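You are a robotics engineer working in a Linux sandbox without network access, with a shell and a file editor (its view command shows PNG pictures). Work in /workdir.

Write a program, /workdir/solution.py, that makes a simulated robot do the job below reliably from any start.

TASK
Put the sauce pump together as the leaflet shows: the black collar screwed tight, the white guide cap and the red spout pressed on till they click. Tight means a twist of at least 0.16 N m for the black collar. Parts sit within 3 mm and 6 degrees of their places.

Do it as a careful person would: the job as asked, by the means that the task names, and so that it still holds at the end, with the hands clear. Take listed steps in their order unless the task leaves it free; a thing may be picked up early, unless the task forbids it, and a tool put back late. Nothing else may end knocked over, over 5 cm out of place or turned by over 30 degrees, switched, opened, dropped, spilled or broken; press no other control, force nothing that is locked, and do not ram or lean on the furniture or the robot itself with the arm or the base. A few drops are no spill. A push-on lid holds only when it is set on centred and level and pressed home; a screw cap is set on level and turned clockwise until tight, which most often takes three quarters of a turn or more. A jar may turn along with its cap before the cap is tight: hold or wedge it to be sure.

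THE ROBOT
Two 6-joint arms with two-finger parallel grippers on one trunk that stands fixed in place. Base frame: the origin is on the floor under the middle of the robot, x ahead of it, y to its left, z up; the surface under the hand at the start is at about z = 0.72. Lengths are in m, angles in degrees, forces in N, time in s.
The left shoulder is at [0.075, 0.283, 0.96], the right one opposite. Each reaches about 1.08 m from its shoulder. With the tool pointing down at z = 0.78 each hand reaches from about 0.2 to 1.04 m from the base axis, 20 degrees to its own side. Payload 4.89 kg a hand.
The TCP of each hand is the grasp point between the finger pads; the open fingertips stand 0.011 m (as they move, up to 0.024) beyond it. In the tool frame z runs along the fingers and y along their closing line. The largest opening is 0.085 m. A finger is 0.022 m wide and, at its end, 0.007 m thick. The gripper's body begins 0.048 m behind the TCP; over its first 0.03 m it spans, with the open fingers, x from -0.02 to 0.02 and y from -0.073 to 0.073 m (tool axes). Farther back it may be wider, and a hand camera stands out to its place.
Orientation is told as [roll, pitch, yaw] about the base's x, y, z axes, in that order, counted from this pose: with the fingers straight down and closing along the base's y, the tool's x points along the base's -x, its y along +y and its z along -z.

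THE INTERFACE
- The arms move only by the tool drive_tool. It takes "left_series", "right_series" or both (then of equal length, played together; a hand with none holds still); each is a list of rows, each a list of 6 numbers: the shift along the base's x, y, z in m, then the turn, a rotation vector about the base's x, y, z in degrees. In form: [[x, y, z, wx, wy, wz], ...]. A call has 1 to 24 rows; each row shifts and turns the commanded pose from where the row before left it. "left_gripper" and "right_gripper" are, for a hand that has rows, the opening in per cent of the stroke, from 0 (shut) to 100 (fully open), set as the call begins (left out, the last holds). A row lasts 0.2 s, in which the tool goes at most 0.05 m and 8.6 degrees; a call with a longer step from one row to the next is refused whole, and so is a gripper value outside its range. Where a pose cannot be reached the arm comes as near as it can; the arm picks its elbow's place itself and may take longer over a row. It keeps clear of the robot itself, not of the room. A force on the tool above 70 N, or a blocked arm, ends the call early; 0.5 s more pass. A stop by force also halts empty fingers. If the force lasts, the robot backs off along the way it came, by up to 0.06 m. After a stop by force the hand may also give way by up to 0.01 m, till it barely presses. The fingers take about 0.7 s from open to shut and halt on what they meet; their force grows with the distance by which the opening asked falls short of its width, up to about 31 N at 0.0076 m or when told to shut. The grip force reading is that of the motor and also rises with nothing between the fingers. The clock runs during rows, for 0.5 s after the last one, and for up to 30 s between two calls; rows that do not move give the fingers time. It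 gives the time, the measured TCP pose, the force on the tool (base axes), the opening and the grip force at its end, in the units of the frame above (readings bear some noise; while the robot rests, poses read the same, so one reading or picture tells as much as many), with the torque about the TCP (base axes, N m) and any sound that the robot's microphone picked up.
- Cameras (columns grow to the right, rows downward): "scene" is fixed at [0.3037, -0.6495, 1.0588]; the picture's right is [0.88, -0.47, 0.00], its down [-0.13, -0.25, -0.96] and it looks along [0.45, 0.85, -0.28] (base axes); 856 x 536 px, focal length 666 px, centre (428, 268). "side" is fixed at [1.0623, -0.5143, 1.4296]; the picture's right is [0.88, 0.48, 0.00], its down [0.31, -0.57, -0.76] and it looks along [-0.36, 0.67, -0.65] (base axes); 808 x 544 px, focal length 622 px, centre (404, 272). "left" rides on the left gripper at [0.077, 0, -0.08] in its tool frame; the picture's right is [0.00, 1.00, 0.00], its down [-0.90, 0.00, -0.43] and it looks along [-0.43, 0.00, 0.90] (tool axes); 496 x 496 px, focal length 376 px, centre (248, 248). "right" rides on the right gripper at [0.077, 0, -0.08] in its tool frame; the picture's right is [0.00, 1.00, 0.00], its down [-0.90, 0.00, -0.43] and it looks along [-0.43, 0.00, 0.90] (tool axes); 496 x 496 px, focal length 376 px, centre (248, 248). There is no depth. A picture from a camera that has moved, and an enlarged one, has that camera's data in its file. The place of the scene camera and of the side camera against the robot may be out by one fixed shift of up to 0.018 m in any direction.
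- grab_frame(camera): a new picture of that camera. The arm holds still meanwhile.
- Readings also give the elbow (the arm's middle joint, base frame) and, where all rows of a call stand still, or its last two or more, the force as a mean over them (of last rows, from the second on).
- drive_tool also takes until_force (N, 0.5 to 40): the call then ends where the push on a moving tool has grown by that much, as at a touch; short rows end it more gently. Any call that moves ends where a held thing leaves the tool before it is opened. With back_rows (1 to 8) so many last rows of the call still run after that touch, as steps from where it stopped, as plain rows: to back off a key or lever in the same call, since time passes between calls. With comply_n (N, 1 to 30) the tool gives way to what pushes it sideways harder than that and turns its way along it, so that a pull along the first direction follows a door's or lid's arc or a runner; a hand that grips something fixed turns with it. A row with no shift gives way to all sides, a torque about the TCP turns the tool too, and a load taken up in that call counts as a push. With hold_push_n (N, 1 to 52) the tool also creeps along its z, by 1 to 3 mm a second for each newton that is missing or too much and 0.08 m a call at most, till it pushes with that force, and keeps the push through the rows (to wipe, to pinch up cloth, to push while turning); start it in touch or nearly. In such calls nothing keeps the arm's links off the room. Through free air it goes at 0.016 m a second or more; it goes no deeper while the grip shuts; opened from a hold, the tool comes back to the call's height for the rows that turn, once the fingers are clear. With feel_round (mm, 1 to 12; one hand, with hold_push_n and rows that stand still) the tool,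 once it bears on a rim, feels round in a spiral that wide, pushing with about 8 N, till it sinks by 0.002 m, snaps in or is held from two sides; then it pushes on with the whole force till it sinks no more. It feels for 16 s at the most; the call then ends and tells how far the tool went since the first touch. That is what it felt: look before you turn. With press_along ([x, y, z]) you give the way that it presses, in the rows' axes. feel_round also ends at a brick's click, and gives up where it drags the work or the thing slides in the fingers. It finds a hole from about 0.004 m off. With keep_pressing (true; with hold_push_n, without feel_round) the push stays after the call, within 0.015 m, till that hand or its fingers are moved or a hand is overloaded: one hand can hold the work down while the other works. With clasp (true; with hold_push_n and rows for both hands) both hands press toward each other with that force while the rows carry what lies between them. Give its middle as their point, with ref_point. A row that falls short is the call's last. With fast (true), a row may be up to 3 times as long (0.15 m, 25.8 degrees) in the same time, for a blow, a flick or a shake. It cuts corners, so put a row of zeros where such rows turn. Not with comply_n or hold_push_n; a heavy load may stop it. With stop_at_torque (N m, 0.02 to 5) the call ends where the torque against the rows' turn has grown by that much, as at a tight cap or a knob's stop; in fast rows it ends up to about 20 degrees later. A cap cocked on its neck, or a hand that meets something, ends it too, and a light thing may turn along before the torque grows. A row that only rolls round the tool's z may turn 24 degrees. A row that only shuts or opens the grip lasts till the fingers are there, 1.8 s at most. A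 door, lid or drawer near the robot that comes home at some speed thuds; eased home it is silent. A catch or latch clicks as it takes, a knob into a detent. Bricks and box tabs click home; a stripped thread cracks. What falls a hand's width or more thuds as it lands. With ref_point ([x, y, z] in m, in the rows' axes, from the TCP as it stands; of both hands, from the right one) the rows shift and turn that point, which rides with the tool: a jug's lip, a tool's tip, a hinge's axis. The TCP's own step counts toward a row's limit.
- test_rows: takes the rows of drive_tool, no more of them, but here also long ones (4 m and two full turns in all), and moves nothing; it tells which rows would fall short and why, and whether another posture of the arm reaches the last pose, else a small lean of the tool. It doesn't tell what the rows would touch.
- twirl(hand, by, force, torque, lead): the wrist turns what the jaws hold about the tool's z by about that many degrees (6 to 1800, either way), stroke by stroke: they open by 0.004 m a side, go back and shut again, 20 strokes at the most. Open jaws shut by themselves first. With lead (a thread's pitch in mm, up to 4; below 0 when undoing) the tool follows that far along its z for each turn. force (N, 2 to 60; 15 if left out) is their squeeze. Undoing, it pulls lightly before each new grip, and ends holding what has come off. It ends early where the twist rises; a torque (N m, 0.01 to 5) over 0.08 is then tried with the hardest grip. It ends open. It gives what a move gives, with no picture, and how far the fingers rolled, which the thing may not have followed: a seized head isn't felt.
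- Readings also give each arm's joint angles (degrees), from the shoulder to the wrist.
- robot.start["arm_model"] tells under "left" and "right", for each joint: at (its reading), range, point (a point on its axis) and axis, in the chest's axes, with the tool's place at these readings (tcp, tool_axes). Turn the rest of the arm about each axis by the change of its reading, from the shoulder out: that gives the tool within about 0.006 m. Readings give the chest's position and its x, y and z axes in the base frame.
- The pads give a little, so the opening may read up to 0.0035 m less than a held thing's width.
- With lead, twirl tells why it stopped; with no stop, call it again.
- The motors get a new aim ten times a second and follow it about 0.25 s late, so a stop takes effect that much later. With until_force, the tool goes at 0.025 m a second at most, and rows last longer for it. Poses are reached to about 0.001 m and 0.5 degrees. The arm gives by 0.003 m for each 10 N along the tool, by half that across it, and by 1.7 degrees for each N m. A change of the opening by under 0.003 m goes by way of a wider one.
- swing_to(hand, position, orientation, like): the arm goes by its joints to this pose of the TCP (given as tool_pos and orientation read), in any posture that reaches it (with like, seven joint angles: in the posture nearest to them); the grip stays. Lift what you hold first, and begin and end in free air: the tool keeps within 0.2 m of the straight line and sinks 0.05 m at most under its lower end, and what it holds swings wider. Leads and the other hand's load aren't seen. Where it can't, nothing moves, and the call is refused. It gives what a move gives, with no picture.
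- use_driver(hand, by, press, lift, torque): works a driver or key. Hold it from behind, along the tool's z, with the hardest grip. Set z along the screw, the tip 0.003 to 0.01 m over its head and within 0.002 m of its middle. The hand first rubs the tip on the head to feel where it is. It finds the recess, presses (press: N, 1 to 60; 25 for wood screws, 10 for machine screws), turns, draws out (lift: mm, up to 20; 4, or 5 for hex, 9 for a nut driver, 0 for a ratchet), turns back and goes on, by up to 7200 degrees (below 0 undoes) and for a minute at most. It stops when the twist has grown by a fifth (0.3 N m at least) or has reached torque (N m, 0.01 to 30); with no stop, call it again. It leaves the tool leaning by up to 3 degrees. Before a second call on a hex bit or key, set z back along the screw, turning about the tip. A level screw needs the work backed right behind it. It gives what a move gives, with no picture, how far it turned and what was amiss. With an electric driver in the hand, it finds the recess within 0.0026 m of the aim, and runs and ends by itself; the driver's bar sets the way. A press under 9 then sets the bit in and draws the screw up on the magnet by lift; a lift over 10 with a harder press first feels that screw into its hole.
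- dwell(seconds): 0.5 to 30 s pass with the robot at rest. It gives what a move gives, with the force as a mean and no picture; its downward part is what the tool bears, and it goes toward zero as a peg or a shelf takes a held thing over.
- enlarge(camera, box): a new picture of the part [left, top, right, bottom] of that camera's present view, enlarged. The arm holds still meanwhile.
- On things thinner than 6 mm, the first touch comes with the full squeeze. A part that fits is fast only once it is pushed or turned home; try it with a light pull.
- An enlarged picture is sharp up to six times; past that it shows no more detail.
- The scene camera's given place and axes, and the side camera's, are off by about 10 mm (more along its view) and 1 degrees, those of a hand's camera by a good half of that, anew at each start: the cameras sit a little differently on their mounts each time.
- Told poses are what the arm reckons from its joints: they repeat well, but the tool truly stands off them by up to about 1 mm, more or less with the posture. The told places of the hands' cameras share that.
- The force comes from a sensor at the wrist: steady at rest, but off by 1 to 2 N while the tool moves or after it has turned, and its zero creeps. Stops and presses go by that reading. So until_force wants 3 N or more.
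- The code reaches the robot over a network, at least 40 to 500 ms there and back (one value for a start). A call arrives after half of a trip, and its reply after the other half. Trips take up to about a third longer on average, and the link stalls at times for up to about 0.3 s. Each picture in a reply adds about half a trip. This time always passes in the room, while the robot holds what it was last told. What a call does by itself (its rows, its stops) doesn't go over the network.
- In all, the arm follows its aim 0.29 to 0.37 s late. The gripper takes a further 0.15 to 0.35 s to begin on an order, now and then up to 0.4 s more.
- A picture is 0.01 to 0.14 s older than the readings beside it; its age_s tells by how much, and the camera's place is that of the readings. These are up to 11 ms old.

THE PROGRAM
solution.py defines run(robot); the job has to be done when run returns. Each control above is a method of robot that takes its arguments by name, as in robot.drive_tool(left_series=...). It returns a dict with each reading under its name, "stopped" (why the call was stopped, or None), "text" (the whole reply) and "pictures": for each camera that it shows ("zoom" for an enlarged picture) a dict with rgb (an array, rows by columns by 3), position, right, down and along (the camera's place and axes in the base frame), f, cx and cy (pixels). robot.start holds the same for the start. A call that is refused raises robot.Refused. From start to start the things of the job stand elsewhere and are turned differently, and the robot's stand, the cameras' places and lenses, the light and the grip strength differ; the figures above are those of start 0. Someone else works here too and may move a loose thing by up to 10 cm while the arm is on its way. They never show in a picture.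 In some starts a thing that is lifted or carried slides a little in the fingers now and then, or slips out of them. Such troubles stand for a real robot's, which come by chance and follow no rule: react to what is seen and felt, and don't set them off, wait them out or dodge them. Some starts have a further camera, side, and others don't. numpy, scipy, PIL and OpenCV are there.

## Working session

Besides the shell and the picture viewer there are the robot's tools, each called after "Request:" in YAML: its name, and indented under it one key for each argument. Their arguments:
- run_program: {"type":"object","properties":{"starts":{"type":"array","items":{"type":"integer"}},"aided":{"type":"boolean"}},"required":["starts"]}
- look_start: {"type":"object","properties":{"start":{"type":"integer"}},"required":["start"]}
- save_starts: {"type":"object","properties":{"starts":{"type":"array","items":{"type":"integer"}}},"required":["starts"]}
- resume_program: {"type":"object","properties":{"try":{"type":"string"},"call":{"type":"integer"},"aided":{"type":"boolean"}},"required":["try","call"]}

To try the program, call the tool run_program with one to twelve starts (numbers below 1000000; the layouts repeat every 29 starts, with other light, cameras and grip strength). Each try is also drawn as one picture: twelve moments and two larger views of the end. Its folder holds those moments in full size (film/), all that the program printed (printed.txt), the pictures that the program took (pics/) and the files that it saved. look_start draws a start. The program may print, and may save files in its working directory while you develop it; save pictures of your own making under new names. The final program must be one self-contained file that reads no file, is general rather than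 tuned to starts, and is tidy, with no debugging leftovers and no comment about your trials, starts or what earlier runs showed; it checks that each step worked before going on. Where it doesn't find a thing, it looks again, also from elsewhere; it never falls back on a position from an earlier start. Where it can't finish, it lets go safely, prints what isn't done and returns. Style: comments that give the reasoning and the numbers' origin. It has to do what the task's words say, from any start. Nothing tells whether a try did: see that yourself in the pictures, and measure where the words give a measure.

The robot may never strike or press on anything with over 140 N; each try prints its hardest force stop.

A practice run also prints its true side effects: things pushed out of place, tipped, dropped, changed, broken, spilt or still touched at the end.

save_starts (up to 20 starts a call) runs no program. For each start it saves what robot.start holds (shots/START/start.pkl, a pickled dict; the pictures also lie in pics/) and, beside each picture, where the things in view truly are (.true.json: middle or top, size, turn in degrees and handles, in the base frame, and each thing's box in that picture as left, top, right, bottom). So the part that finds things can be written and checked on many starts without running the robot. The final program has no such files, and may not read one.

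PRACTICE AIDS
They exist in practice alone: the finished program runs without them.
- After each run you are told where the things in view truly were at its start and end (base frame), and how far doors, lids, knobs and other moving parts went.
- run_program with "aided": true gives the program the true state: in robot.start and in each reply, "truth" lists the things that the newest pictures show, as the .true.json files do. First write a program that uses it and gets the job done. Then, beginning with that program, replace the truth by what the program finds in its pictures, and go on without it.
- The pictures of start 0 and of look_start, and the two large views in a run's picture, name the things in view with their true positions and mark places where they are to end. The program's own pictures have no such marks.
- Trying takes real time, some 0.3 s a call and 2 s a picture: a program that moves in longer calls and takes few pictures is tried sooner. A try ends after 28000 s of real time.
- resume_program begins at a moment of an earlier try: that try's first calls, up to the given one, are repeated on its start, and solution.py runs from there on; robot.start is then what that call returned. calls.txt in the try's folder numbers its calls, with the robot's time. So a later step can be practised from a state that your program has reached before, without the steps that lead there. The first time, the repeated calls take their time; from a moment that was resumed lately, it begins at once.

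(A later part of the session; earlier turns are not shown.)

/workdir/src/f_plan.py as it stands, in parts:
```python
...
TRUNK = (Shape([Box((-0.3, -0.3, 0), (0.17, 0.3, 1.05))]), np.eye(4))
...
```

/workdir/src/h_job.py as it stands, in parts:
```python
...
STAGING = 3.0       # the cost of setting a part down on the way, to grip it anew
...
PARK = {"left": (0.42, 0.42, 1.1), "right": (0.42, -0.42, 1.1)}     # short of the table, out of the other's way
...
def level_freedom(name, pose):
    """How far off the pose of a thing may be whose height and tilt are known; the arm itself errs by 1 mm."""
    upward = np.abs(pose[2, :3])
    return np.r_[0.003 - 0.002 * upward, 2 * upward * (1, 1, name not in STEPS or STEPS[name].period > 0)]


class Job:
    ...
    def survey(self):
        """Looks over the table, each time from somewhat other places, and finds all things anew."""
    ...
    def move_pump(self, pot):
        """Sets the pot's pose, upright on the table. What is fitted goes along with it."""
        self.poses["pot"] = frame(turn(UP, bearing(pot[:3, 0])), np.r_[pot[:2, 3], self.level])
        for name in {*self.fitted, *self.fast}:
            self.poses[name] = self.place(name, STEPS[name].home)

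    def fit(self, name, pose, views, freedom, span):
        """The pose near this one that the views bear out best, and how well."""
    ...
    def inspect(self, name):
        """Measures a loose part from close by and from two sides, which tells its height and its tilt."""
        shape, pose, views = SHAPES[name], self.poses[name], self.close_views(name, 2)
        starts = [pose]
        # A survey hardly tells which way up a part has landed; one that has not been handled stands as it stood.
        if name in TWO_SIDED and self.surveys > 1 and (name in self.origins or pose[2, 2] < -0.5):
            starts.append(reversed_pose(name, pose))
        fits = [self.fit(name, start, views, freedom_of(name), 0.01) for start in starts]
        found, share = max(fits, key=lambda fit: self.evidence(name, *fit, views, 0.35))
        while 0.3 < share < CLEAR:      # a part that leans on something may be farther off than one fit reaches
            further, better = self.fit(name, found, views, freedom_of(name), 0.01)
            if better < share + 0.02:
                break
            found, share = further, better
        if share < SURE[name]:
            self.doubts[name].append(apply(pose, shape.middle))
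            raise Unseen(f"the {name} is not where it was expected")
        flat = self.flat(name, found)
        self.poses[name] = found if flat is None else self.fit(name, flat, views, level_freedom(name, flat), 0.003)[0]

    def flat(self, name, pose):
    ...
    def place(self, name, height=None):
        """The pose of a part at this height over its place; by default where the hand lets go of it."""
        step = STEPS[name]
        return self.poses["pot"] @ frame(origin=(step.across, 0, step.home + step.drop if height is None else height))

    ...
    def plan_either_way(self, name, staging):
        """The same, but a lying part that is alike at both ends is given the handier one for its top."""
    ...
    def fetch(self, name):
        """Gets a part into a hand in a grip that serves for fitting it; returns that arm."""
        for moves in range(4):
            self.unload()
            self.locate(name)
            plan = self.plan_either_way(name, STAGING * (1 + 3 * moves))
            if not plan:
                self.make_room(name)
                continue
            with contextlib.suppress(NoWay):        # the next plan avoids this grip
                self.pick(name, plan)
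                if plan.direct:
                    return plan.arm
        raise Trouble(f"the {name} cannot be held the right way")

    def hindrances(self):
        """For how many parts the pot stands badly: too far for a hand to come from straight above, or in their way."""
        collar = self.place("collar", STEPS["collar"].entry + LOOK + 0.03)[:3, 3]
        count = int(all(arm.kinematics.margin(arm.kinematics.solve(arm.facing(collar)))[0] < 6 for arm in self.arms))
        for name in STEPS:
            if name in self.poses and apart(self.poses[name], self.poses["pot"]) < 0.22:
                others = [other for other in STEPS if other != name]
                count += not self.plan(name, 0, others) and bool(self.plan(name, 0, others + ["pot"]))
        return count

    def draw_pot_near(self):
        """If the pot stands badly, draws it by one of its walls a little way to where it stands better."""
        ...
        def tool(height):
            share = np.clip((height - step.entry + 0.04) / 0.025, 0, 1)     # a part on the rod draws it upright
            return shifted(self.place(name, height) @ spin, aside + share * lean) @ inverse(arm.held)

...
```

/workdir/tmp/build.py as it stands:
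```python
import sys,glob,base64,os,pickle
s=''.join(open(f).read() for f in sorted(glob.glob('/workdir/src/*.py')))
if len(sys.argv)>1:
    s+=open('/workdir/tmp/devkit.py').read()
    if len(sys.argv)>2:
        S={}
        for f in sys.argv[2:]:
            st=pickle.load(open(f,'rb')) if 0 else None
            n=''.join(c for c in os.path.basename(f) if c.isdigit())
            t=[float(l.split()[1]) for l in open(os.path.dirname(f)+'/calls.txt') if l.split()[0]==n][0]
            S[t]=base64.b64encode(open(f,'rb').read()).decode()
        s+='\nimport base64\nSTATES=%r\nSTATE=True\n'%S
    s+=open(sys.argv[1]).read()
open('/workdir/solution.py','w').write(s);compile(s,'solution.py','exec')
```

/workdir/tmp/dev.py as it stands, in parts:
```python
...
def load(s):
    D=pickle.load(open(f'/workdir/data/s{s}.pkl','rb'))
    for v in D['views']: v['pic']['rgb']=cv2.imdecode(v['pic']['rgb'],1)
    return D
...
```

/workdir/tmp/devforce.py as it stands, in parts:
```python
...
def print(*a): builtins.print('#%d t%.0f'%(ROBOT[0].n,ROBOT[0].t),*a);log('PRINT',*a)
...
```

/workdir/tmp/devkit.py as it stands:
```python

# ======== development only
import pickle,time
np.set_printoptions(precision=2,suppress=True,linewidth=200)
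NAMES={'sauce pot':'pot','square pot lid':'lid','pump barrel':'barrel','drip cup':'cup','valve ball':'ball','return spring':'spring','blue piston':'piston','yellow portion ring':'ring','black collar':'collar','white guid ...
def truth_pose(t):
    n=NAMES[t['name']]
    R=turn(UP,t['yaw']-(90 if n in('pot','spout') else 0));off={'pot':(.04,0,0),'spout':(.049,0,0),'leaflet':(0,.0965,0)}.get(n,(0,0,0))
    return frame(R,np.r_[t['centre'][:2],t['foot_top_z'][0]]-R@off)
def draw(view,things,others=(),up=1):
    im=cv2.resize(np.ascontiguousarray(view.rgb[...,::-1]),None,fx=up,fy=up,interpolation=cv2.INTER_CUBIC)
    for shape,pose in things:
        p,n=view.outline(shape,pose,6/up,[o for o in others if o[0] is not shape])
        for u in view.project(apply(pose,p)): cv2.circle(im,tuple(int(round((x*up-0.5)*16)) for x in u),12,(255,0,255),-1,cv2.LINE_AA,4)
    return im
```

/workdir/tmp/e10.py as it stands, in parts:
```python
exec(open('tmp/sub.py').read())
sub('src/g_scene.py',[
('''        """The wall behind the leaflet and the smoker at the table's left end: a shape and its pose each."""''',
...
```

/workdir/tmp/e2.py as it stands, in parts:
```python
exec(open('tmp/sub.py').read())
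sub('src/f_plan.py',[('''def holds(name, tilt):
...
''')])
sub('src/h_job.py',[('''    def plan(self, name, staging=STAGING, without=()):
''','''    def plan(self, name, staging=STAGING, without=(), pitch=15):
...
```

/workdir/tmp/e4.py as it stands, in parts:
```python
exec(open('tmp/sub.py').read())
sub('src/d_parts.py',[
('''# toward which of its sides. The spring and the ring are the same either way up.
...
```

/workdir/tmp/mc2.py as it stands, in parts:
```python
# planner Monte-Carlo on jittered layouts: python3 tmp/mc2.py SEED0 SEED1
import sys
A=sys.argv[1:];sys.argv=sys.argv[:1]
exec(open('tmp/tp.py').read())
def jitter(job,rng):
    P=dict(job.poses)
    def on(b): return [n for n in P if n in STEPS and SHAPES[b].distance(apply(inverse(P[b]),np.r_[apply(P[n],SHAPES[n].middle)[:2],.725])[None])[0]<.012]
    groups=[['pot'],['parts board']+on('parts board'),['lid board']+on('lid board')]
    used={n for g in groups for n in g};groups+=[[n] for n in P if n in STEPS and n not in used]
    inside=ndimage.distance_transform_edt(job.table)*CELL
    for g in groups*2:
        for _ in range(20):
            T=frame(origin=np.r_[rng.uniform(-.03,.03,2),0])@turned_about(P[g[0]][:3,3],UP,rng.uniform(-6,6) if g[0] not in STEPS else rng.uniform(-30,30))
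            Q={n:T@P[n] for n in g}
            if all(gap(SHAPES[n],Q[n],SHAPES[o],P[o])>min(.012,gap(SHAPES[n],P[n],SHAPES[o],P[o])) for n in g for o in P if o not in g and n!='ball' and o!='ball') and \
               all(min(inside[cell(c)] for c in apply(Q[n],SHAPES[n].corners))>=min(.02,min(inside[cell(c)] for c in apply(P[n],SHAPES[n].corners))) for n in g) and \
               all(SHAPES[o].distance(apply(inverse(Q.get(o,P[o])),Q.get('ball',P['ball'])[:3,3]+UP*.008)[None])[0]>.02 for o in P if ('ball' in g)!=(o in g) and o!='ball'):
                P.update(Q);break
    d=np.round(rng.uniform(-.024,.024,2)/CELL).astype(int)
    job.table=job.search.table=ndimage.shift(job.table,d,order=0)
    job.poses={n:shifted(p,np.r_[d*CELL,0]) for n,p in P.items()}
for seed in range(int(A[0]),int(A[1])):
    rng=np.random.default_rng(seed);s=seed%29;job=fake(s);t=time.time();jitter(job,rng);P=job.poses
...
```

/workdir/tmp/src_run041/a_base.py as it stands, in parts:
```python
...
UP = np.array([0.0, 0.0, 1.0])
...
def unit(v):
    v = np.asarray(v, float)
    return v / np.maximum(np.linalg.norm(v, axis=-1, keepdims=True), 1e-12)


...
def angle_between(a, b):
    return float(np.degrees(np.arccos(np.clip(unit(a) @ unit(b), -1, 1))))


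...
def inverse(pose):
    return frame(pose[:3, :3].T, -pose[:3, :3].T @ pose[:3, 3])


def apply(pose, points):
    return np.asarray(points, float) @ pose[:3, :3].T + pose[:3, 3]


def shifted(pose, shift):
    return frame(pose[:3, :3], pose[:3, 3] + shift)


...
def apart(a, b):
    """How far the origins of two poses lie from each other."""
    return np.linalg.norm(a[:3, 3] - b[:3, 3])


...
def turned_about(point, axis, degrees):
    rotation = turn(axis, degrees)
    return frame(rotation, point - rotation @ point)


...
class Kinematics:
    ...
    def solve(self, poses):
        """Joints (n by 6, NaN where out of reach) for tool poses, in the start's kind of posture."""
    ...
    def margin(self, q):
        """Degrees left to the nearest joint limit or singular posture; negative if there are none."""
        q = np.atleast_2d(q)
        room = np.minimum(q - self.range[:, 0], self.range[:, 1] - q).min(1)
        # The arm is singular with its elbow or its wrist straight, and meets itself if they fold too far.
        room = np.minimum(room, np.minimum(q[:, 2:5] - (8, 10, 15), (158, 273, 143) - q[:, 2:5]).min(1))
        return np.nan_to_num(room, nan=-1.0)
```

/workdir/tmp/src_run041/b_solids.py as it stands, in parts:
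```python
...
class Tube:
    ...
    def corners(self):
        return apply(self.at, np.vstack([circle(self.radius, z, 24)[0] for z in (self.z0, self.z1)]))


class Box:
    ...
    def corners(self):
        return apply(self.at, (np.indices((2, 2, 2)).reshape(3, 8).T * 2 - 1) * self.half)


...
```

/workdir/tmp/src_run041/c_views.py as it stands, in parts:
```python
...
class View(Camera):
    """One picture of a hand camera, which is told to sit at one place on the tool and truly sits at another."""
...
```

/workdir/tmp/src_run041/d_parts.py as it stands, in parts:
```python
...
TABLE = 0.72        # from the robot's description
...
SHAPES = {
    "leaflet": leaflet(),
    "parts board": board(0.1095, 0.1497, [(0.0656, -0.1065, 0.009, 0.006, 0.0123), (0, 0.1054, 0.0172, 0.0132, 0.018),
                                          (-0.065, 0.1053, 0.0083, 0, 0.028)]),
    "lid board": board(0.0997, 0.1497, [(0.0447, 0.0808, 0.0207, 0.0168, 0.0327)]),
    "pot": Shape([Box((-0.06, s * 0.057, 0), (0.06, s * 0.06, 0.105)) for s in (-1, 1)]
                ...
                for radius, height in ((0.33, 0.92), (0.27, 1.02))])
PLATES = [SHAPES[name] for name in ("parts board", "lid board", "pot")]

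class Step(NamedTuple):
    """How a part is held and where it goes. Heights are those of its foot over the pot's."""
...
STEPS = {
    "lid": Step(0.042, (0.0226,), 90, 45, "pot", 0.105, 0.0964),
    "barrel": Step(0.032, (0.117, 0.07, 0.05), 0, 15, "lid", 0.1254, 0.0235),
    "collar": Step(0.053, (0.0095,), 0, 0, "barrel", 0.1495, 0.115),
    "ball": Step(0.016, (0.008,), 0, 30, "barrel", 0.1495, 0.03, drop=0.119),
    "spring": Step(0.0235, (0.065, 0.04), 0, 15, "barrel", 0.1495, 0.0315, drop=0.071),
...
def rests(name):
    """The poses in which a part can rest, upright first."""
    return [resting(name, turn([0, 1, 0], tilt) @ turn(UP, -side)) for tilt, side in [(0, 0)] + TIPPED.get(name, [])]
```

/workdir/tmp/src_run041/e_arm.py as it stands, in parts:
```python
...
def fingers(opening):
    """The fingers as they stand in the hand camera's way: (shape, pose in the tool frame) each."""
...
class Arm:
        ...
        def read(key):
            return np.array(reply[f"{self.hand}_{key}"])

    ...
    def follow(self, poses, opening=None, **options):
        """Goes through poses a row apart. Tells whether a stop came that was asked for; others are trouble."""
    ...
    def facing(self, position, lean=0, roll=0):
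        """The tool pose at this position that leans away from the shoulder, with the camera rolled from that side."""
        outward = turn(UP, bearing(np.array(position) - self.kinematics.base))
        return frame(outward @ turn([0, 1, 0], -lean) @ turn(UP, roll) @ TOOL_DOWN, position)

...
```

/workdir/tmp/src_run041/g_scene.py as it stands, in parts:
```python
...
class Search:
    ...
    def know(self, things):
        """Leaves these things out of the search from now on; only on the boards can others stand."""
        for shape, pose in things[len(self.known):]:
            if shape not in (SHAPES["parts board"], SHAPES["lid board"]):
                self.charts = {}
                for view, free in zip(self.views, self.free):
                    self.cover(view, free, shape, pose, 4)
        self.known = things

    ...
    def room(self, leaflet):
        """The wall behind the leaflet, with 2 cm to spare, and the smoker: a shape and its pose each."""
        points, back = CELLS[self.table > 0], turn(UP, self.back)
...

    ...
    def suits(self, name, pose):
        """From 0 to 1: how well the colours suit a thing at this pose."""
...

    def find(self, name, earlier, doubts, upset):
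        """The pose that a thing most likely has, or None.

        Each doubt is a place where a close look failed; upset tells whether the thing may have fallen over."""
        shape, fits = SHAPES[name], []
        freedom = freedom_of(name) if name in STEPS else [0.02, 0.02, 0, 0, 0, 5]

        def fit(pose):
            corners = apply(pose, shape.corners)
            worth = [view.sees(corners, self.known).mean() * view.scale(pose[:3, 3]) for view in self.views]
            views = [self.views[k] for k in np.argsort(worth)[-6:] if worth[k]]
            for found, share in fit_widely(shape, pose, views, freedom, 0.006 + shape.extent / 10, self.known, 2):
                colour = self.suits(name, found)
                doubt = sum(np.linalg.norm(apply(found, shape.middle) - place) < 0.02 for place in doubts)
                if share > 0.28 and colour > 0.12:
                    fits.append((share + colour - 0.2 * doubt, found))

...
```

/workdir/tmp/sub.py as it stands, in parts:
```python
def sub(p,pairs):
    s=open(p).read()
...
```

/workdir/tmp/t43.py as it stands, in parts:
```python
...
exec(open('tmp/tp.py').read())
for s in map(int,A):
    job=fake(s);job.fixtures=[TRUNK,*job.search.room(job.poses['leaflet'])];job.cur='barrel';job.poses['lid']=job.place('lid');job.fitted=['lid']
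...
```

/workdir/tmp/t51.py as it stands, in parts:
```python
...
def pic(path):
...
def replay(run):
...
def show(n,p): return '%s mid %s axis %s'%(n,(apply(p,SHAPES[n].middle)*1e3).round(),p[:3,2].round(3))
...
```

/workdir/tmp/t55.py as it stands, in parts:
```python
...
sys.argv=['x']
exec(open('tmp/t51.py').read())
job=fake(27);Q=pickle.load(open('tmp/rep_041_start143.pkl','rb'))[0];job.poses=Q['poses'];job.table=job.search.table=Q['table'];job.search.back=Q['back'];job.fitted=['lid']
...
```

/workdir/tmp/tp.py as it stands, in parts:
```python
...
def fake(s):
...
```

```bash
cd /workdir; export OMP_NUM_THREADS=1 OPENBLAS_NUM_THREADS=1; grep -n -B1 -A12 "def level_under" src/*.py; cat > tmp/e3.py <<'EOF'
exec(open('tmp/sub.py').read())
sub('src/d_parts.py',[('Step(0.032, (0.117, 0.07, 0.05),','Step(0.032, (0.117, 0.07, 0.05, 0.025),'),
('''PLATES = [SHAPES[name] for name in ("parts board", "lid board", "pot")]''','''BOARDS = [SHAPES["parts board"], SHAPES["lid board"]]
PLATES = BOARDS + [SHAPES["pot"]]''')])
sub('src/g_scene.py',[('''            if shape not in (SHAPES["parts board"], SHAPES["lid board"]):''','''            if shape not in BOARDS:'''),
('''    def find(self, name, earlier, doubts, upset):
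''','''    def perches(self, name):
        """The poses in which a part stands on top of a board's peg and has some of its colour there."""
        pegs = [apply(pose, peg.corners()) for shape, pose in self.known if shape in BOARDS for peg in shape.solids[1:]]
        poses = [shifted(rest, np.r_[peg[:, :2].mean(0), peg[:, 2].max()])
                 for peg in pegs for rest in rests(name) if abs(rest[2, 2]) > 0.5]
        return [pose for pose in poses if self.suits(name, pose) > 0.12]

    def find(self, name, earlier, doubts, upset):
'''),
('''                fit(pose)
        if fits and name not in STEPS:''','''                fit(pose)
        for pose in self.perches(name) if upset and name in STEPS else ():      # it may have fallen there
            fit(pose)
        if fits and name not in STEPS:''')])
sub('src/h_job.py',[('''        self.poses[name] = found if flat is None else self.fit(name, flat, views, level_freedom(name, flat), 0.003)[0]
''','''        found = found if flat is None else self.fit(name, flat, views, level_freedom(name, flat), 0.003)[0]
        # Far out, the arm's own error can make a part seem sunk in the table, which would leave the fingers no room.
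        self.poses[name] = shifted(found, UP * max(TABLE - apply(found, shape.corners)[:, 2].min(), 0))
'''),('''            plan = self.plan_either_way(name, STAGING * (1 + 3 * moves))
''','''            staging = STAGING * (1 + 3 * moves)
            # In a corner or at the end of the reach, the only grips may lie between the usual ones.
            plan = self.plan_either_way(name, staging) or self.plan(name, staging, pitch=7.5)
''')])
EOF
python3 tmp/e3.py; cat > tmp/t56.py <<'EOF'
import sys,os
sys.argv=['x']
exec(open('tmp/t51.py').read())
job,G=replay('041_start117');job.poses={};survey(job,G[0]);job.origins['cup']=job.poses.pop('cup');job.fitted=list(STEPS)[:8];job.move_pump(job.poses['pot'])
job.fit=Job.fit.__get__(job)
for k in (2,4,6):
    t=time.time();job.poses.pop('cup',0);survey(job,G[k]);print('survey','cup' in job.poses and show('cup',job.poses['cup']),'%.0fs'%(time.time()-t),len(job.search.perches('cup')),flush=True)
    V=[View(pic(f),job.arms[0].mount,fingers(.085)) for f in G[k+1][1:3]]
    job.close_views=lambda n,c:V
    try: job.inspect('cup');print('inspect',show('cup',job.poses['cup']))
    except Trouble as e: print(e)
p=job.plan('cup');print(p and (p.cost,p.direct,p.arm.hand))
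EOF
cat > tmp/t57.py <<'EOF'
import sys,os
sys.argv=['x']
exec(open('tmp/t51.py').read())
job=fake(27)
for Q in pickle.load(open('tmp/rep_041_start143.pkl','rb')):
  for dx in (0,.006):
    job.poses=dict(Q['poses']);job.table=job.search.table=Q['table'];job.search.back=Q['back'];job.fitted=['lid'];job.out=[];job.cur='barrel'
    job.fixtures=[TRUNK,*job.search.room(job.poses['leaflet'])];name='barrel';f=job.poses[name];job.poses[name]=pose=shifted(f,np.array([dx,0,max(TABLE-apply(f,SHAPES[name].corners)[:,2].min(),0)]))
    for arm in job.arms: arm.load=None;arm.follow([arm.facing(PARK[arm.hand])],.085)
    t=time.time();p=job.plan(name,3) or job.plan(name,3,pitch=7.5)
    print(show(name,pose),p and ('%.1f'%p.cost,'ang %.0f'%angle_between(-p.tool[:3,2],pose[:3,2]),'at',apply(inverse(pose),p.tool[:3,3]).round(3),'roll %.0f'%(90-angle_between(p.tool[:3,1],UP)),p.arm.kinematics.margin(p.arm.kinematics.solve(p.tool))),'%.0fs'%(time.time()-t),flush=True)
    job.locate=lambda n:None
    try: job.fetch(name)
    except Trouble as e: print(e)
    print(''.join(job.out),flush=True)
EOF
(timeout 200 python3 tmp/t56.py > tmp/o1.txt 2>&1 & timeout 200 python3 tmp/t57.py > tmp/o2.txt 2>&1; wait); cat tmp/o1.txt tmp/o2.txt
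```

```text
src/c_views.py-212-
src/c_views.py:213:def level_under(points, things, grow=0.0):
src/c_views.py-214-    """The height of the table at these places, or of a board or the pot's foot plate if that is there."""
src/c_views.py-215-    points = np.c_[points[:, :2], np.full(len(points), TABLE + PLATE / 2)]
src/c_views.py-216-    plates = [shape.distance(apply(inverse(pose), points)) for shape, pose in things if shape in PLATES]
src/c_views.py-217-    return TABLE + PLATE * (np.min(plates + [np.ones(len(points))], 0) < grow)
src/c_views.py-218-
src/c_views.py-219-
src/c_views.py-220-def fit_widely(shape, pose, views, freedom, span, others, count=3):
src/c_views.py-221-    """fit_pose from this pose and the likeliest few others, out to this span (m) and as far as the turns are free."""
src/c_views.py-222-    if isinstance(shape, Ball) and pose[2, 3] < TABLE + 1.5 * PLATE:       # in the fingers, its rim shows well
src/c_views.py-223-        return [fit_ball(shape, pose, views, span, others)]
src/c_views.py-224-    step = span / 5
src/c_views.py-225-    shifts = lattice(step, span, span, min(freedom[2], span) * 2 / 3)
survey cup mid [902. 156. 767.] axis [-0.01  0.    1.  ] 12s 0
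inspect cup mid [901. 157. 768.] axis [ 0.   -0.01  1.  ]
survey cup mid [901. 156. 767.] axis [-0.  0.  1.] 10s 0
inspect cup mid [901. 157. 768.] axis [0.   0.01 1.  ]
survey cup mid [901. 156. 767.] axis [-0. -0.  1.] 11s 0
inspect cup mid [901. 156. 768.] axis [0. 0. 1.]
(np.float64(1.0372350783520712), True, 'left')
barrel mid [1111.  264.  739.] axis [0.73 0.68 0.04] ('18.3', 'ang 135', 'at', array([-0.02,  0.01,  0.04]), 'roll -30', array([7.89])) 5s
l135/18 HO(3s) r0/1 
barrel mid [1117.  264.  739.] axis [0.73 0.68 0.04] ('19.0', 'ang 120', 'at', array([-0.02,  0.01,  0.05]), 'roll -30', array([6.59])) 5s
l120/19 HO(3s) r0/1 
barrel mid [1112.  264.  739.] axis [0.73 0.68 0.04] ('18.3', 'ang 135', 'at', array([-0.02,  0.01,  0.04]), 'roll -30', array([7.6])) 5s
l135/18 HO(3s) r0/1 
barrel mid [1118.  264.  739.] axis [0.73 0.68 0.04] ('19.0', 'ang 120', 'at', array([-0.02,  0.01,  0.05]), 'roll -30', array([6.27])) 5s
l120/19 HO(3s) r0/1 
```

```bash
cd /workdir; export OMP_NUM_THREADS=1 OPENBLAS_NUM_THREADS=1; python3 - <<'EOF'
s=open('tmp/mc2.py').read()
a=s.index('def jitter');b=s.index('for seed in range')
s=s[:a]+'''def jitter(job,rng):
    for n,p in list(job.poses.items()):
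        k=.004 if n not in STEPS and n!='pot' else .0015
        p=shifted(turned_about(p[:3,3],UP,rng.uniform(-1,1))@p,rng.uniform(-1,1,3)*[k,k,.0015*(n in STEPS)])
        job.poses[n]=shifted(p,UP*max(TABLE-apply(p,SHAPES[n].corners)[:,2].min(),0)) if n in STEPS else p
    job.search.back+=rng.uniform(-1,1)
'''+s[b:].replace('range(int(A[0]),int(A[1]))','map(int,A)')
open('tmp/mc3.py','w').write(s)
EOF
(timeout 500 python3 tmp/mc3.py 27 4 33 9 1 2 5 6 7 13 18 21 11 16 3 > tmp/mc3_a.txt 2>&1 & timeout 500 python3 tmp/mc3.py 14 22 23 24 25 26 28 20 12 15 17 0 8 10 19 > tmp/mc3_b.txt 2>&1; wait); cat tmp/mc3_a.txt tmp/mc3_b.txt
```

```text
27 27 pot[ 0.85 -0.09] lid:l15/2 barr:l135/18 HO(4s) r0/2 coll:r0/1 ball:r0/2 spri:r0/0 pist:r0/1 cap:r0/2 ring:r0/2 cup:l0/1 spou:r0/1  1727 36s
4 4 pot[0.87 0.09] lid:l0/1 barr:l15/2 coll:l0/2 ball:l0/2 spri:l15/1 pist:l15/2 cap:r0/5 l15/3 ring:l15/3 cup:r38/10 spou:l15/3  1340 50s
33 4 pot[0.87 0.08] lid:l0/1 barr:l15/2 coll:l0/2 ball:l0/2 spri:l15/1 pist:l15/2 cap:r0/5 l15/3 ring:l15/3 cup:r38/10 spou:l15/3  1333 54s
9 9 pot[0.89 0.03] DRAG lid:l0/1 barr:l15/2 coll:l0/1 ball:l0/2 spri:r15/2 pist:l15/1 cap:l15/3 ring:l15/3 cup:l30/5 spou:r15/3  1221 44s
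1 1 pot[0.83 0.03] lid:l0/1 barr:l45/6 l15/2 coll:l15/6 l0/1 ball:l0/2 spri:l0/1 pist:l0/1 cap:l0/2 ring:l0/2 cup:l15/2 spou:l0/2  1232 41s
2 2 pot[0.74 0.1 ] lid:l0/1 barr:l45/7 l0/1 coll:l0/1 ball:l15/5 spri:l45/8 l0/0 pist:l0/0 cap:l0/2 ring:l0/1 cup:l15/2 spou:r0/2  1350 42s
5 5 pot[0.83 0.1 ] lid:l0/1 barr:l30/6 l0/1 coll:l0/1 ball:l0/2 spri:l0/0 pist:l0/0 cap:l0/2 ring:l0/2 cup:l0/1 spou:l15/4  1182 41s
6 6 pot[0.75 0.11] lid:l0/1 barr:l30/6 l0/1 coll:l0/1 ball:l0/2 spri:l0/0 pist:l0/0 cap:l0/2 ring:l0/1 cup:l0/1 spou:l0/1  1175 33s
7 7 pot[0.8  0.05] lid:l0/1 barr:r45/7 l0/1 coll:l0/1 ball:l0/2 spri:l0/0 pist:l0/0 cap:r15/3 ring:r15/3 cup:l30/3 spou:l0/2  1351 34s
13 13 pot[0.77 0.17] lid:l0/1 barr:l45/8 l0/1 coll:l0/1 ball:l0/1 spri:l0/0 pist:l0/0 cap:r30/7 l0/2 ring:l0/1 cup:l0/1 spou:l15/3  1319 39s
18 18 pot[0.77 0.08] lid:l0/1 barr:l45/7 l0/1 coll:l0/1 ball:l0/1 spri:l0/0 pist:l0/0 cap:l0/2 ring:l0/2 cup:l15/3 spou:l0/1  1196 33s
14 14 pot[0.75 0.1 ] lid:l0/1 barr:l0/1 coll:l0/1 ball:l0/2 spri:l30/7 l0/0 pist:l120/15 HO(4s) l0/0 cap:l0/2 ring:l0/2 cup:l0/4 spou:l0/1  1394 54s
22 22 pot[0.68 0.15] lid:l0/1 barr:l15/2 coll:l0/1 ball:l0/1 spri:l0/0 pist:r0/0 cap:l0/2 ring:l0/2 cup:l0/2 spou:l0/1  1183 30s
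23 23 pot[0.68 0.21] lid:l0/1 barr:l0/2 coll:l0/1 ball:l0/2 spri:l0/0 pist:l0/0 cap:l0/2 ring:l15/3 cup:l15/3 spou:l0/1  1097 31s
24 24 pot[0.82 0.15] lid:l15/2 barr:l15/2 coll:l0/2 ball:l15/3 spri:l0/0 pist:l0/0 cap:l0/2 ring:l0/2 cup:l45/5 spou:l0/1  1132 34s
25 25 pot[0.79 0.14] lid:l0/1 barr:l0/1 coll:r0/4 l0/1 ball:l15/3 spri:l0/1 pist:l0/0 cap:l0/2 ring:r15/3 cup:l15/2 spou:l0/1  1342 34s
26 26 pot[0.77 0.02] lid:l0/1 barr:l45/6 l0/1 coll:l0/1 ball:spring>r0/0 l0/2 spri:l0/0 pist:l0/0 cap:l0/2 ring:l0/2 cup:l30/3 spou:l0/1  1304 51s
28 28 pot[0.84 0.05] lid:l0/1 barr:r30/7 l15/2 coll:r0/4 l0/1 ball:l0/2 spri:l60/9 l0/1 pist:l0/1 cap:l0/3 ring:r15/3 cup:l0/1 spou:l0/2  1523 91s
20 20 pot[0.8  0.18] lid:l0/2 barr:l0/1 coll:l0/1 ball:l0/2 spri:l30/5 l0/0 pist:l0/0 cap:l0/2 ring:r30/7 l0/2 cup:l0/1 spou:l0/2  1344 32s
12 12 pot[0.84 0.1 ] lid:l15/2 barr:l15/3 coll:l0/1 ball:l0/2 spri:l0/0 pist:l0/0 cap:l0/2 ring:l0/2 cup:l0/1 spou:l0/1  1091 24s
15 15 pot[0.78 0.08] lid:l0/1 barr:l15/4 coll:r0/1 ball:l0/2 spri:l0/0 pist:l0/0 cap:l0/2 ring:l0/2 cup:l15/2 spou:l0/2  1138 33s
17 17 pot[0.84 0.18] lid:l0/1 barr:l15/4 coll:r0/4 l0/1 ball:l0/2 spri:l0/0 pist:l0/0 cap:l15/3 ring:l0/1 cup:l0/2 spou:l0/1  1265 31s
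0 0 pot[0.78 0.18] lid:l0/1 barr:l0/1 coll:r0/4 l0/1 ball:r15/3 spri:l0/1 pist:l0/0 cap:l0/2 ring:r15/5 cup:l0/2 spou:l0/2  1469 29s
```

```bash
cd /workdir; export OMP_NUM_THREADS=1 OPENBLAS_NUM_THREADS=1; cat > tmp/t58.py <<'EOF'
import sys
src=open('tmp/mc3.py').read().split("for seed in map")[0];B=sys.argv[1:];exec(src)
for seed in map(int,B):
    rng=np.random.default_rng(seed);s=seed%29;job=fake(s);t=time.time();jitter(job,rng);P=job.poses
    job.fixtures=[TRUNK,*job.search.room(P['leaflet'])]
    for arm in job.arms: arm.follow([arm.facing(PARK[arm.hand])],.085)
    if s==4:
        others=[o for o in STEPS if o!='cup'];pot=P['pot']
        f=lambda p:p and '%s %.1f'%(p.arm.hand,p.cost)
        print(seed,'hind',job.hindrances(),'with pot',f(job.plan('cup',0,others)),'without',f(job.plan('cup',0,others+['pot'])),'apart',apart(P['cup'],pot))
        job.drag=lambda arm,tool,shift:print('  DRAG',shift);job.draw_pot_near()
        job.fitted=list(STEPS)[:8]
        for sh in ((0,0),(-.037,-.019),(-.033,-.018),(-.038,.018),(-.042,0)):
            job.move_pump(shifted(pot,np.r_[sh,0]));print('  ',sh,f(job.plan('cup')),f(job.plan('cup',pitch=7.5)),flush=True)
    else:
        job.fitted=['lid'];job.move_pump(P['pot']);pose=P['barrel'];p=job.plan('barrel')
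        print(seed,'tilt %.0f'%angle_between(pose[:3,2],UP),'%.1f'%p.cost,'ang %.0f'%angle_between(-p.tool[:3,2],pose[:3,2]),'at',apply(inverse(pose),apply(p.tool,UP*.012)).round(3),flush=True)
EOF
(timeout 120 python3 tmp/t58.py 4 33 62 > tmp/o1.txt 2>&1 & timeout 120 python3 tmp/t58.py 5 6 13 28 26 1 > tmp/o2.txt 2>&1; wait); cat tmp/o1.txt tmp/o2.txt
```

```text
4 hind 0 with pot right 8.5 without left 3.7 apart 0.14779634966839017
   (0, 0) None right 10.1
   (-0.037, -0.019) right 5.2 right 5.2
   (-0.033, -0.018) right 5.2 right 5.2
   (-0.038, 0.018) right 4.9 right 4.9
   (-0.042, 0) right 4.9 right 4.9
33 hind 0 with pot right 8.3 without left 3.7 apart 0.1479889866097237
   (0, 0) None right 9.9
   (-0.037, -0.019) right 5.2 right 5.2
   (-0.033, -0.018) right 5.2 right 5.2
   (-0.038, 0.018) right 4.9 right 4.9
   (-0.042, 0) right 4.9 right 4.9
62 hind 1 with pot None without left 3.7 apart 0.14818093405004149
  DRAG [-0.04 -0.02  0.  ]
   (0, 0) None None
   (-0.037, -0.019) right 5.2 right 5.2
   (-0.033, -0.018) right 5.2 right 5.2
   (-0.038, 0.018) right 4.9 right 4.9
5 tilt 0 6.6 ang 30 at [ 0.   -0.    0.03]
6 tilt 0 6.3 ang 30 at [-0.    0.    0.03]
13 tilt 88 7.8 ang 60 at [0.   0.   0.05]
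28 tilt 0 6.6 ang 30 at [ 0.   -0.    0.03]
26 tilt 0 6.6 ang 45 at [-0.    0.    0.05]
1 tilt 0 6.5 ang 30 at [-0.   -0.    0.03]
```

```bash
cd /workdir; export OMP_NUM_THREADS=1 OPENBLAS_NUM_THREADS=1; cat > tmp/e4.py <<'EOF'
exec(open('tmp/sub.py').read())
sub('src/d_parts.py',[('Step(0.032, (0.117, 0.07, 0.05, 0.025),','Step(0.032, (0.117, 0.07, 0.05),')])
sub('src/h_job.py',[('''        for name in STEPS:
            if name in self.poses and apart(self.poses[name], self.poses["pot"]) < 0.22:
                others = [other for other in STEPS if other != name]
                count += not self.plan(name, 0, others) and bool(self.plan(name, 0, others + ["pot"]))
        return count
''','''        now, order = self.poses, list(STEPS)
        for k, name in enumerate(order):
            if name in now and apart(now[name], now["pot"]) < 0.22:
                earlier, later = order[:k], order[k + 1:]       # by its turn, the earlier parts stand on the pot
                self.poses = now | {part: self.place(part, STEPS[part].home) for part in earlier}
                count += not self.plan(name, 0, later) and bool(self.plan(name, 0, earlier + later + ["pot"]))
                self.poses = now
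        return count
''')])
EOF
python3 tmp/e4.py; cat > tmp/t59.py <<'EOF'
import sys,os
sys.argv=['x']
exec(open('tmp/t51.py').read())
job=fake(27);Q=pickle.load(open('tmp/rep_041_start143.pkl','rb'))[0];job.poses=dict(Q['poses']);job.table=job.search.table=Q['table'];job.search.back=Q['back'];job.fitted=['lid']
job.fixtures=[TRUNK,*job.search.room(job.poses['leaflet'])];name='barrel';f=job.poses[name]
for dx,yaw,tilt in ((0,0,0),(.004,0,0),(.002,2,0),(.002,-2,0),(.002,0,1),(.002,0,-1)):
    m=apply(f,SHAPES[name].middle);g=turned_about(m,UP,yaw)@turned_about(m,unit(np.cross(f[:3,2],UP)),tilt)@f
    job.poses[name]=pose=shifted(g,np.array([dx,0,max(TABLE-apply(g,SHAPES[name].corners)[:,2].min(),0)]))
    t=time.time();p=job.plan(name,3);fine=not p;p=p or job.plan(name,3,pitch=7.5)
    print(dx,yaw,tilt,fine,p and ('%.1f'%p.cost,'ang %.0f'%angle_between(-p.tool[:3,2],pose[:3,2]),'at',apply(inverse(pose),p.tool[:3,3]).round(3),'roll %.0f'%(90-angle_between(p.tool[:3,1],UP)),p.arm.kinematics.margin(p.arm.kinematics.solve(p.tool))),'%.0fs'%(time.time()-t),flush=True)
EOF
cat > tmp/t60.py <<'EOF'
import sys
src=open('tmp/mc3.py').read().split("for seed in map")[0];B=sys.argv[1:];exec(src)
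for seed in map(int,B):
    rng=np.random.default_rng(seed);s=seed%29;job=fake(s);t=time.time();jitter(job,rng);P=job.poses
    job.fixtures=[TRUNK,*job.search.room(P['leaflet'])]
    for arm in job.arms: arm.follow([arm.facing(PARK[arm.hand])],.085)
    D=[];job.drag=lambda arm,tool,shift:D.append((shift*1e3).round());h=job.hindrances()
    if h: job.draw_pot_near()
    print(seed,s,'hind',h,D,'%.0fs'%(time.time()-t),flush=True)
EOF
((timeout 100 python3 tmp/t59.py; timeout 100 python3 tmp/t60.py $(seq 28 -1 20)) > tmp/o1.txt 2>&1 & timeout 170 python3 tmp/t60.py 33 $(seq 0 19) > tmp/o2.txt 2>&1; wait); cat tmp/o1.txt tmp/o2.txt
```

```text
0 0 0 False ('18.1', 'ang 135', 'at', array([-0.02,  0.01,  0.04]), 'roll -30', array([7.89])) 7s
0.004 0 0 False ('18.6', 'ang 135', 'at', array([-0.02,  0.01,  0.04]), 'roll -30', array([3.3])) 7s
0.002 2 0 False ('18.6', 'ang 120', 'at', array([-0.02,  0.01,  0.05]), 'roll -30', array([8.91])) 7s
0.002 -2 0 False ('18.0', 'ang 135', 'at', array([-0.02,  0.01,  0.04]), 'roll -30', array([9.14])) 7s
0.002 0 1 False ('18.0', 'ang 120', 'at', array([-0.02,  0.01,  0.05]), 'roll -30', array([11.14])) 7s
0.002 0 -1 False ('17.7', 'ang 135', 'at', array([-0.02,  0.01,  0.04]), 'roll -30', array([6.37])) 7s
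28 28 hind 0 [] 29s
27 27 hind 0 [] 1s
26 26 hind 0 [] 3s
25 25 hind 0 [] 5s
24 24 hind 0 [] 3s
23 23 hind 0 [] 0s
22 22 hind 0 [] 3s
21 21 hind 0 [] 5s
20 20 hind 0 [] 3s
33 4 hind 1 [array([-42.,  -2.,   0.])] 20s
0 0 hind 0 [] 1s
1 1 hind 0 [] 5s
2 2 hind 0 [] 5s
3 3 hind 0 [] 3s
4 4 hind 1 [array([-37., -19.,   0.])] 23s
5 5 hind 0 [] 4s
6 6 hind 0 [] 4s
7 7 hind 0 [] 4s
8 8 hind 0 [] 1s
9 9 hind 1 [array([-38.,  18.,   0.])] 18s
10 10 hind 0 [] 2s
11 11 hind 0 [] 0s
12 12 hind 0 [] 2s
13 13 hind 0 [] 3s
14 14 hind 0 [] 13s
15 15 hind 0 [] 3s
16 16 hind 0 [] 6s
17 17 hind 0 [] 1s
18 18 hind 0 [] 2s
19 19 hind 0 [] 4s
```

```bash
cd /workdir; python3 tmp/build.py; cp solution.py tmp/solution_run042.py; cp -r src tmp/src_run042; awk 'length>120' solution.py | wc -l; python3 -c "import solution; print('ok')"; diff solution.py tmp/solution_run041.py | grep '^<' | cut -c1-140; pgrep -af python | head
```

```text
0
ok
< BOARDS = [SHAPES["parts board"], SHAPES["lid board"]]
< PLATES = BOARDS + [SHAPES["pot"]]
< def holds(name, tilt, pitch=15):
<     """The ways to hold a part that is tipped by so many degrees, with leans this far apart, best first.
<     leans = sorted([*np.arange(-60, 61, pitch).tolist(), -90, 90], key=abs)
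<     for flip, height, lean in itertools.product(flips, step.grips, leans):
<             if shape not in BOARDS:
<     def perches(self, name):
<         """The poses in which a part stands on top of a board's peg and has some of its colour there."""
<         pegs = [apply(pose, peg.corners()) for shape, pose in self.known if shape in BOARDS for peg in shape.solids[1:]]
<         poses = [shifted(rest, np.r_[peg[:, :2].mean(0), peg[:, 2].max()])
<                  for peg in pegs for rest in rests(name) if abs(rest[2, 2]) > 0.5]
<         return [pose for pose in poses if self.suits(name, pose) > 0.12]
< 
<         for pose in self.perches(name) if upset and name in STEPS else ():      # it may have fallen there
<             fit(pose)
<         found = found if flat is None else self.fit(name, flat, views, level_freedom(name, flat), 0.003)[0]
<         # Far out, the arm's own error can make a part seem sunk in the table, which would leave the fingers no room.
<         self.poses[name] = shifted(found, UP * max(TABLE - apply(found, shape.corners)[:, 2].min(), 0))
<     def plan(self, name, staging=STAGING, without=(), pitch=15):
<         turns = np.arange(0, 360, pitch)
<         spins = turns + (0 if step.period else bearing(pose[2, :3]))        # the first has the fingers close level
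<         alike = (turns[:, None] - turns) % (step.period or pitch) == 0
<                    for cost, fits, held in holds(name, tilt, pitch) for aim, extra in aims.items()
<             staging = STAGING * (1 + 3 * moves)
<             # In a corner or at the end of the reach, the only grips may lie between the usual ones.
<             plan = self.plan_either_way(name, staging) or self.plan(name, staging, pitch=7.5)
<         now, order = self.poses, list(STEPS)
<         for k, name in enumerate(order):
<             if name in now and apart(now[name], now["pot"]) < 0.22:
<                 earlier, later = order[:k], order[k + 1:]       # by its turn, the earlier parts stand on the pot
<                 self.poses = now | {part: self.place(part, STEPS[part].home) for part in earlier}
<                 count += not self.plan(name, 0, later) and bool(self.plan(name, 0, earlier + later + ["pot"]))
<                 self.poses = now
```

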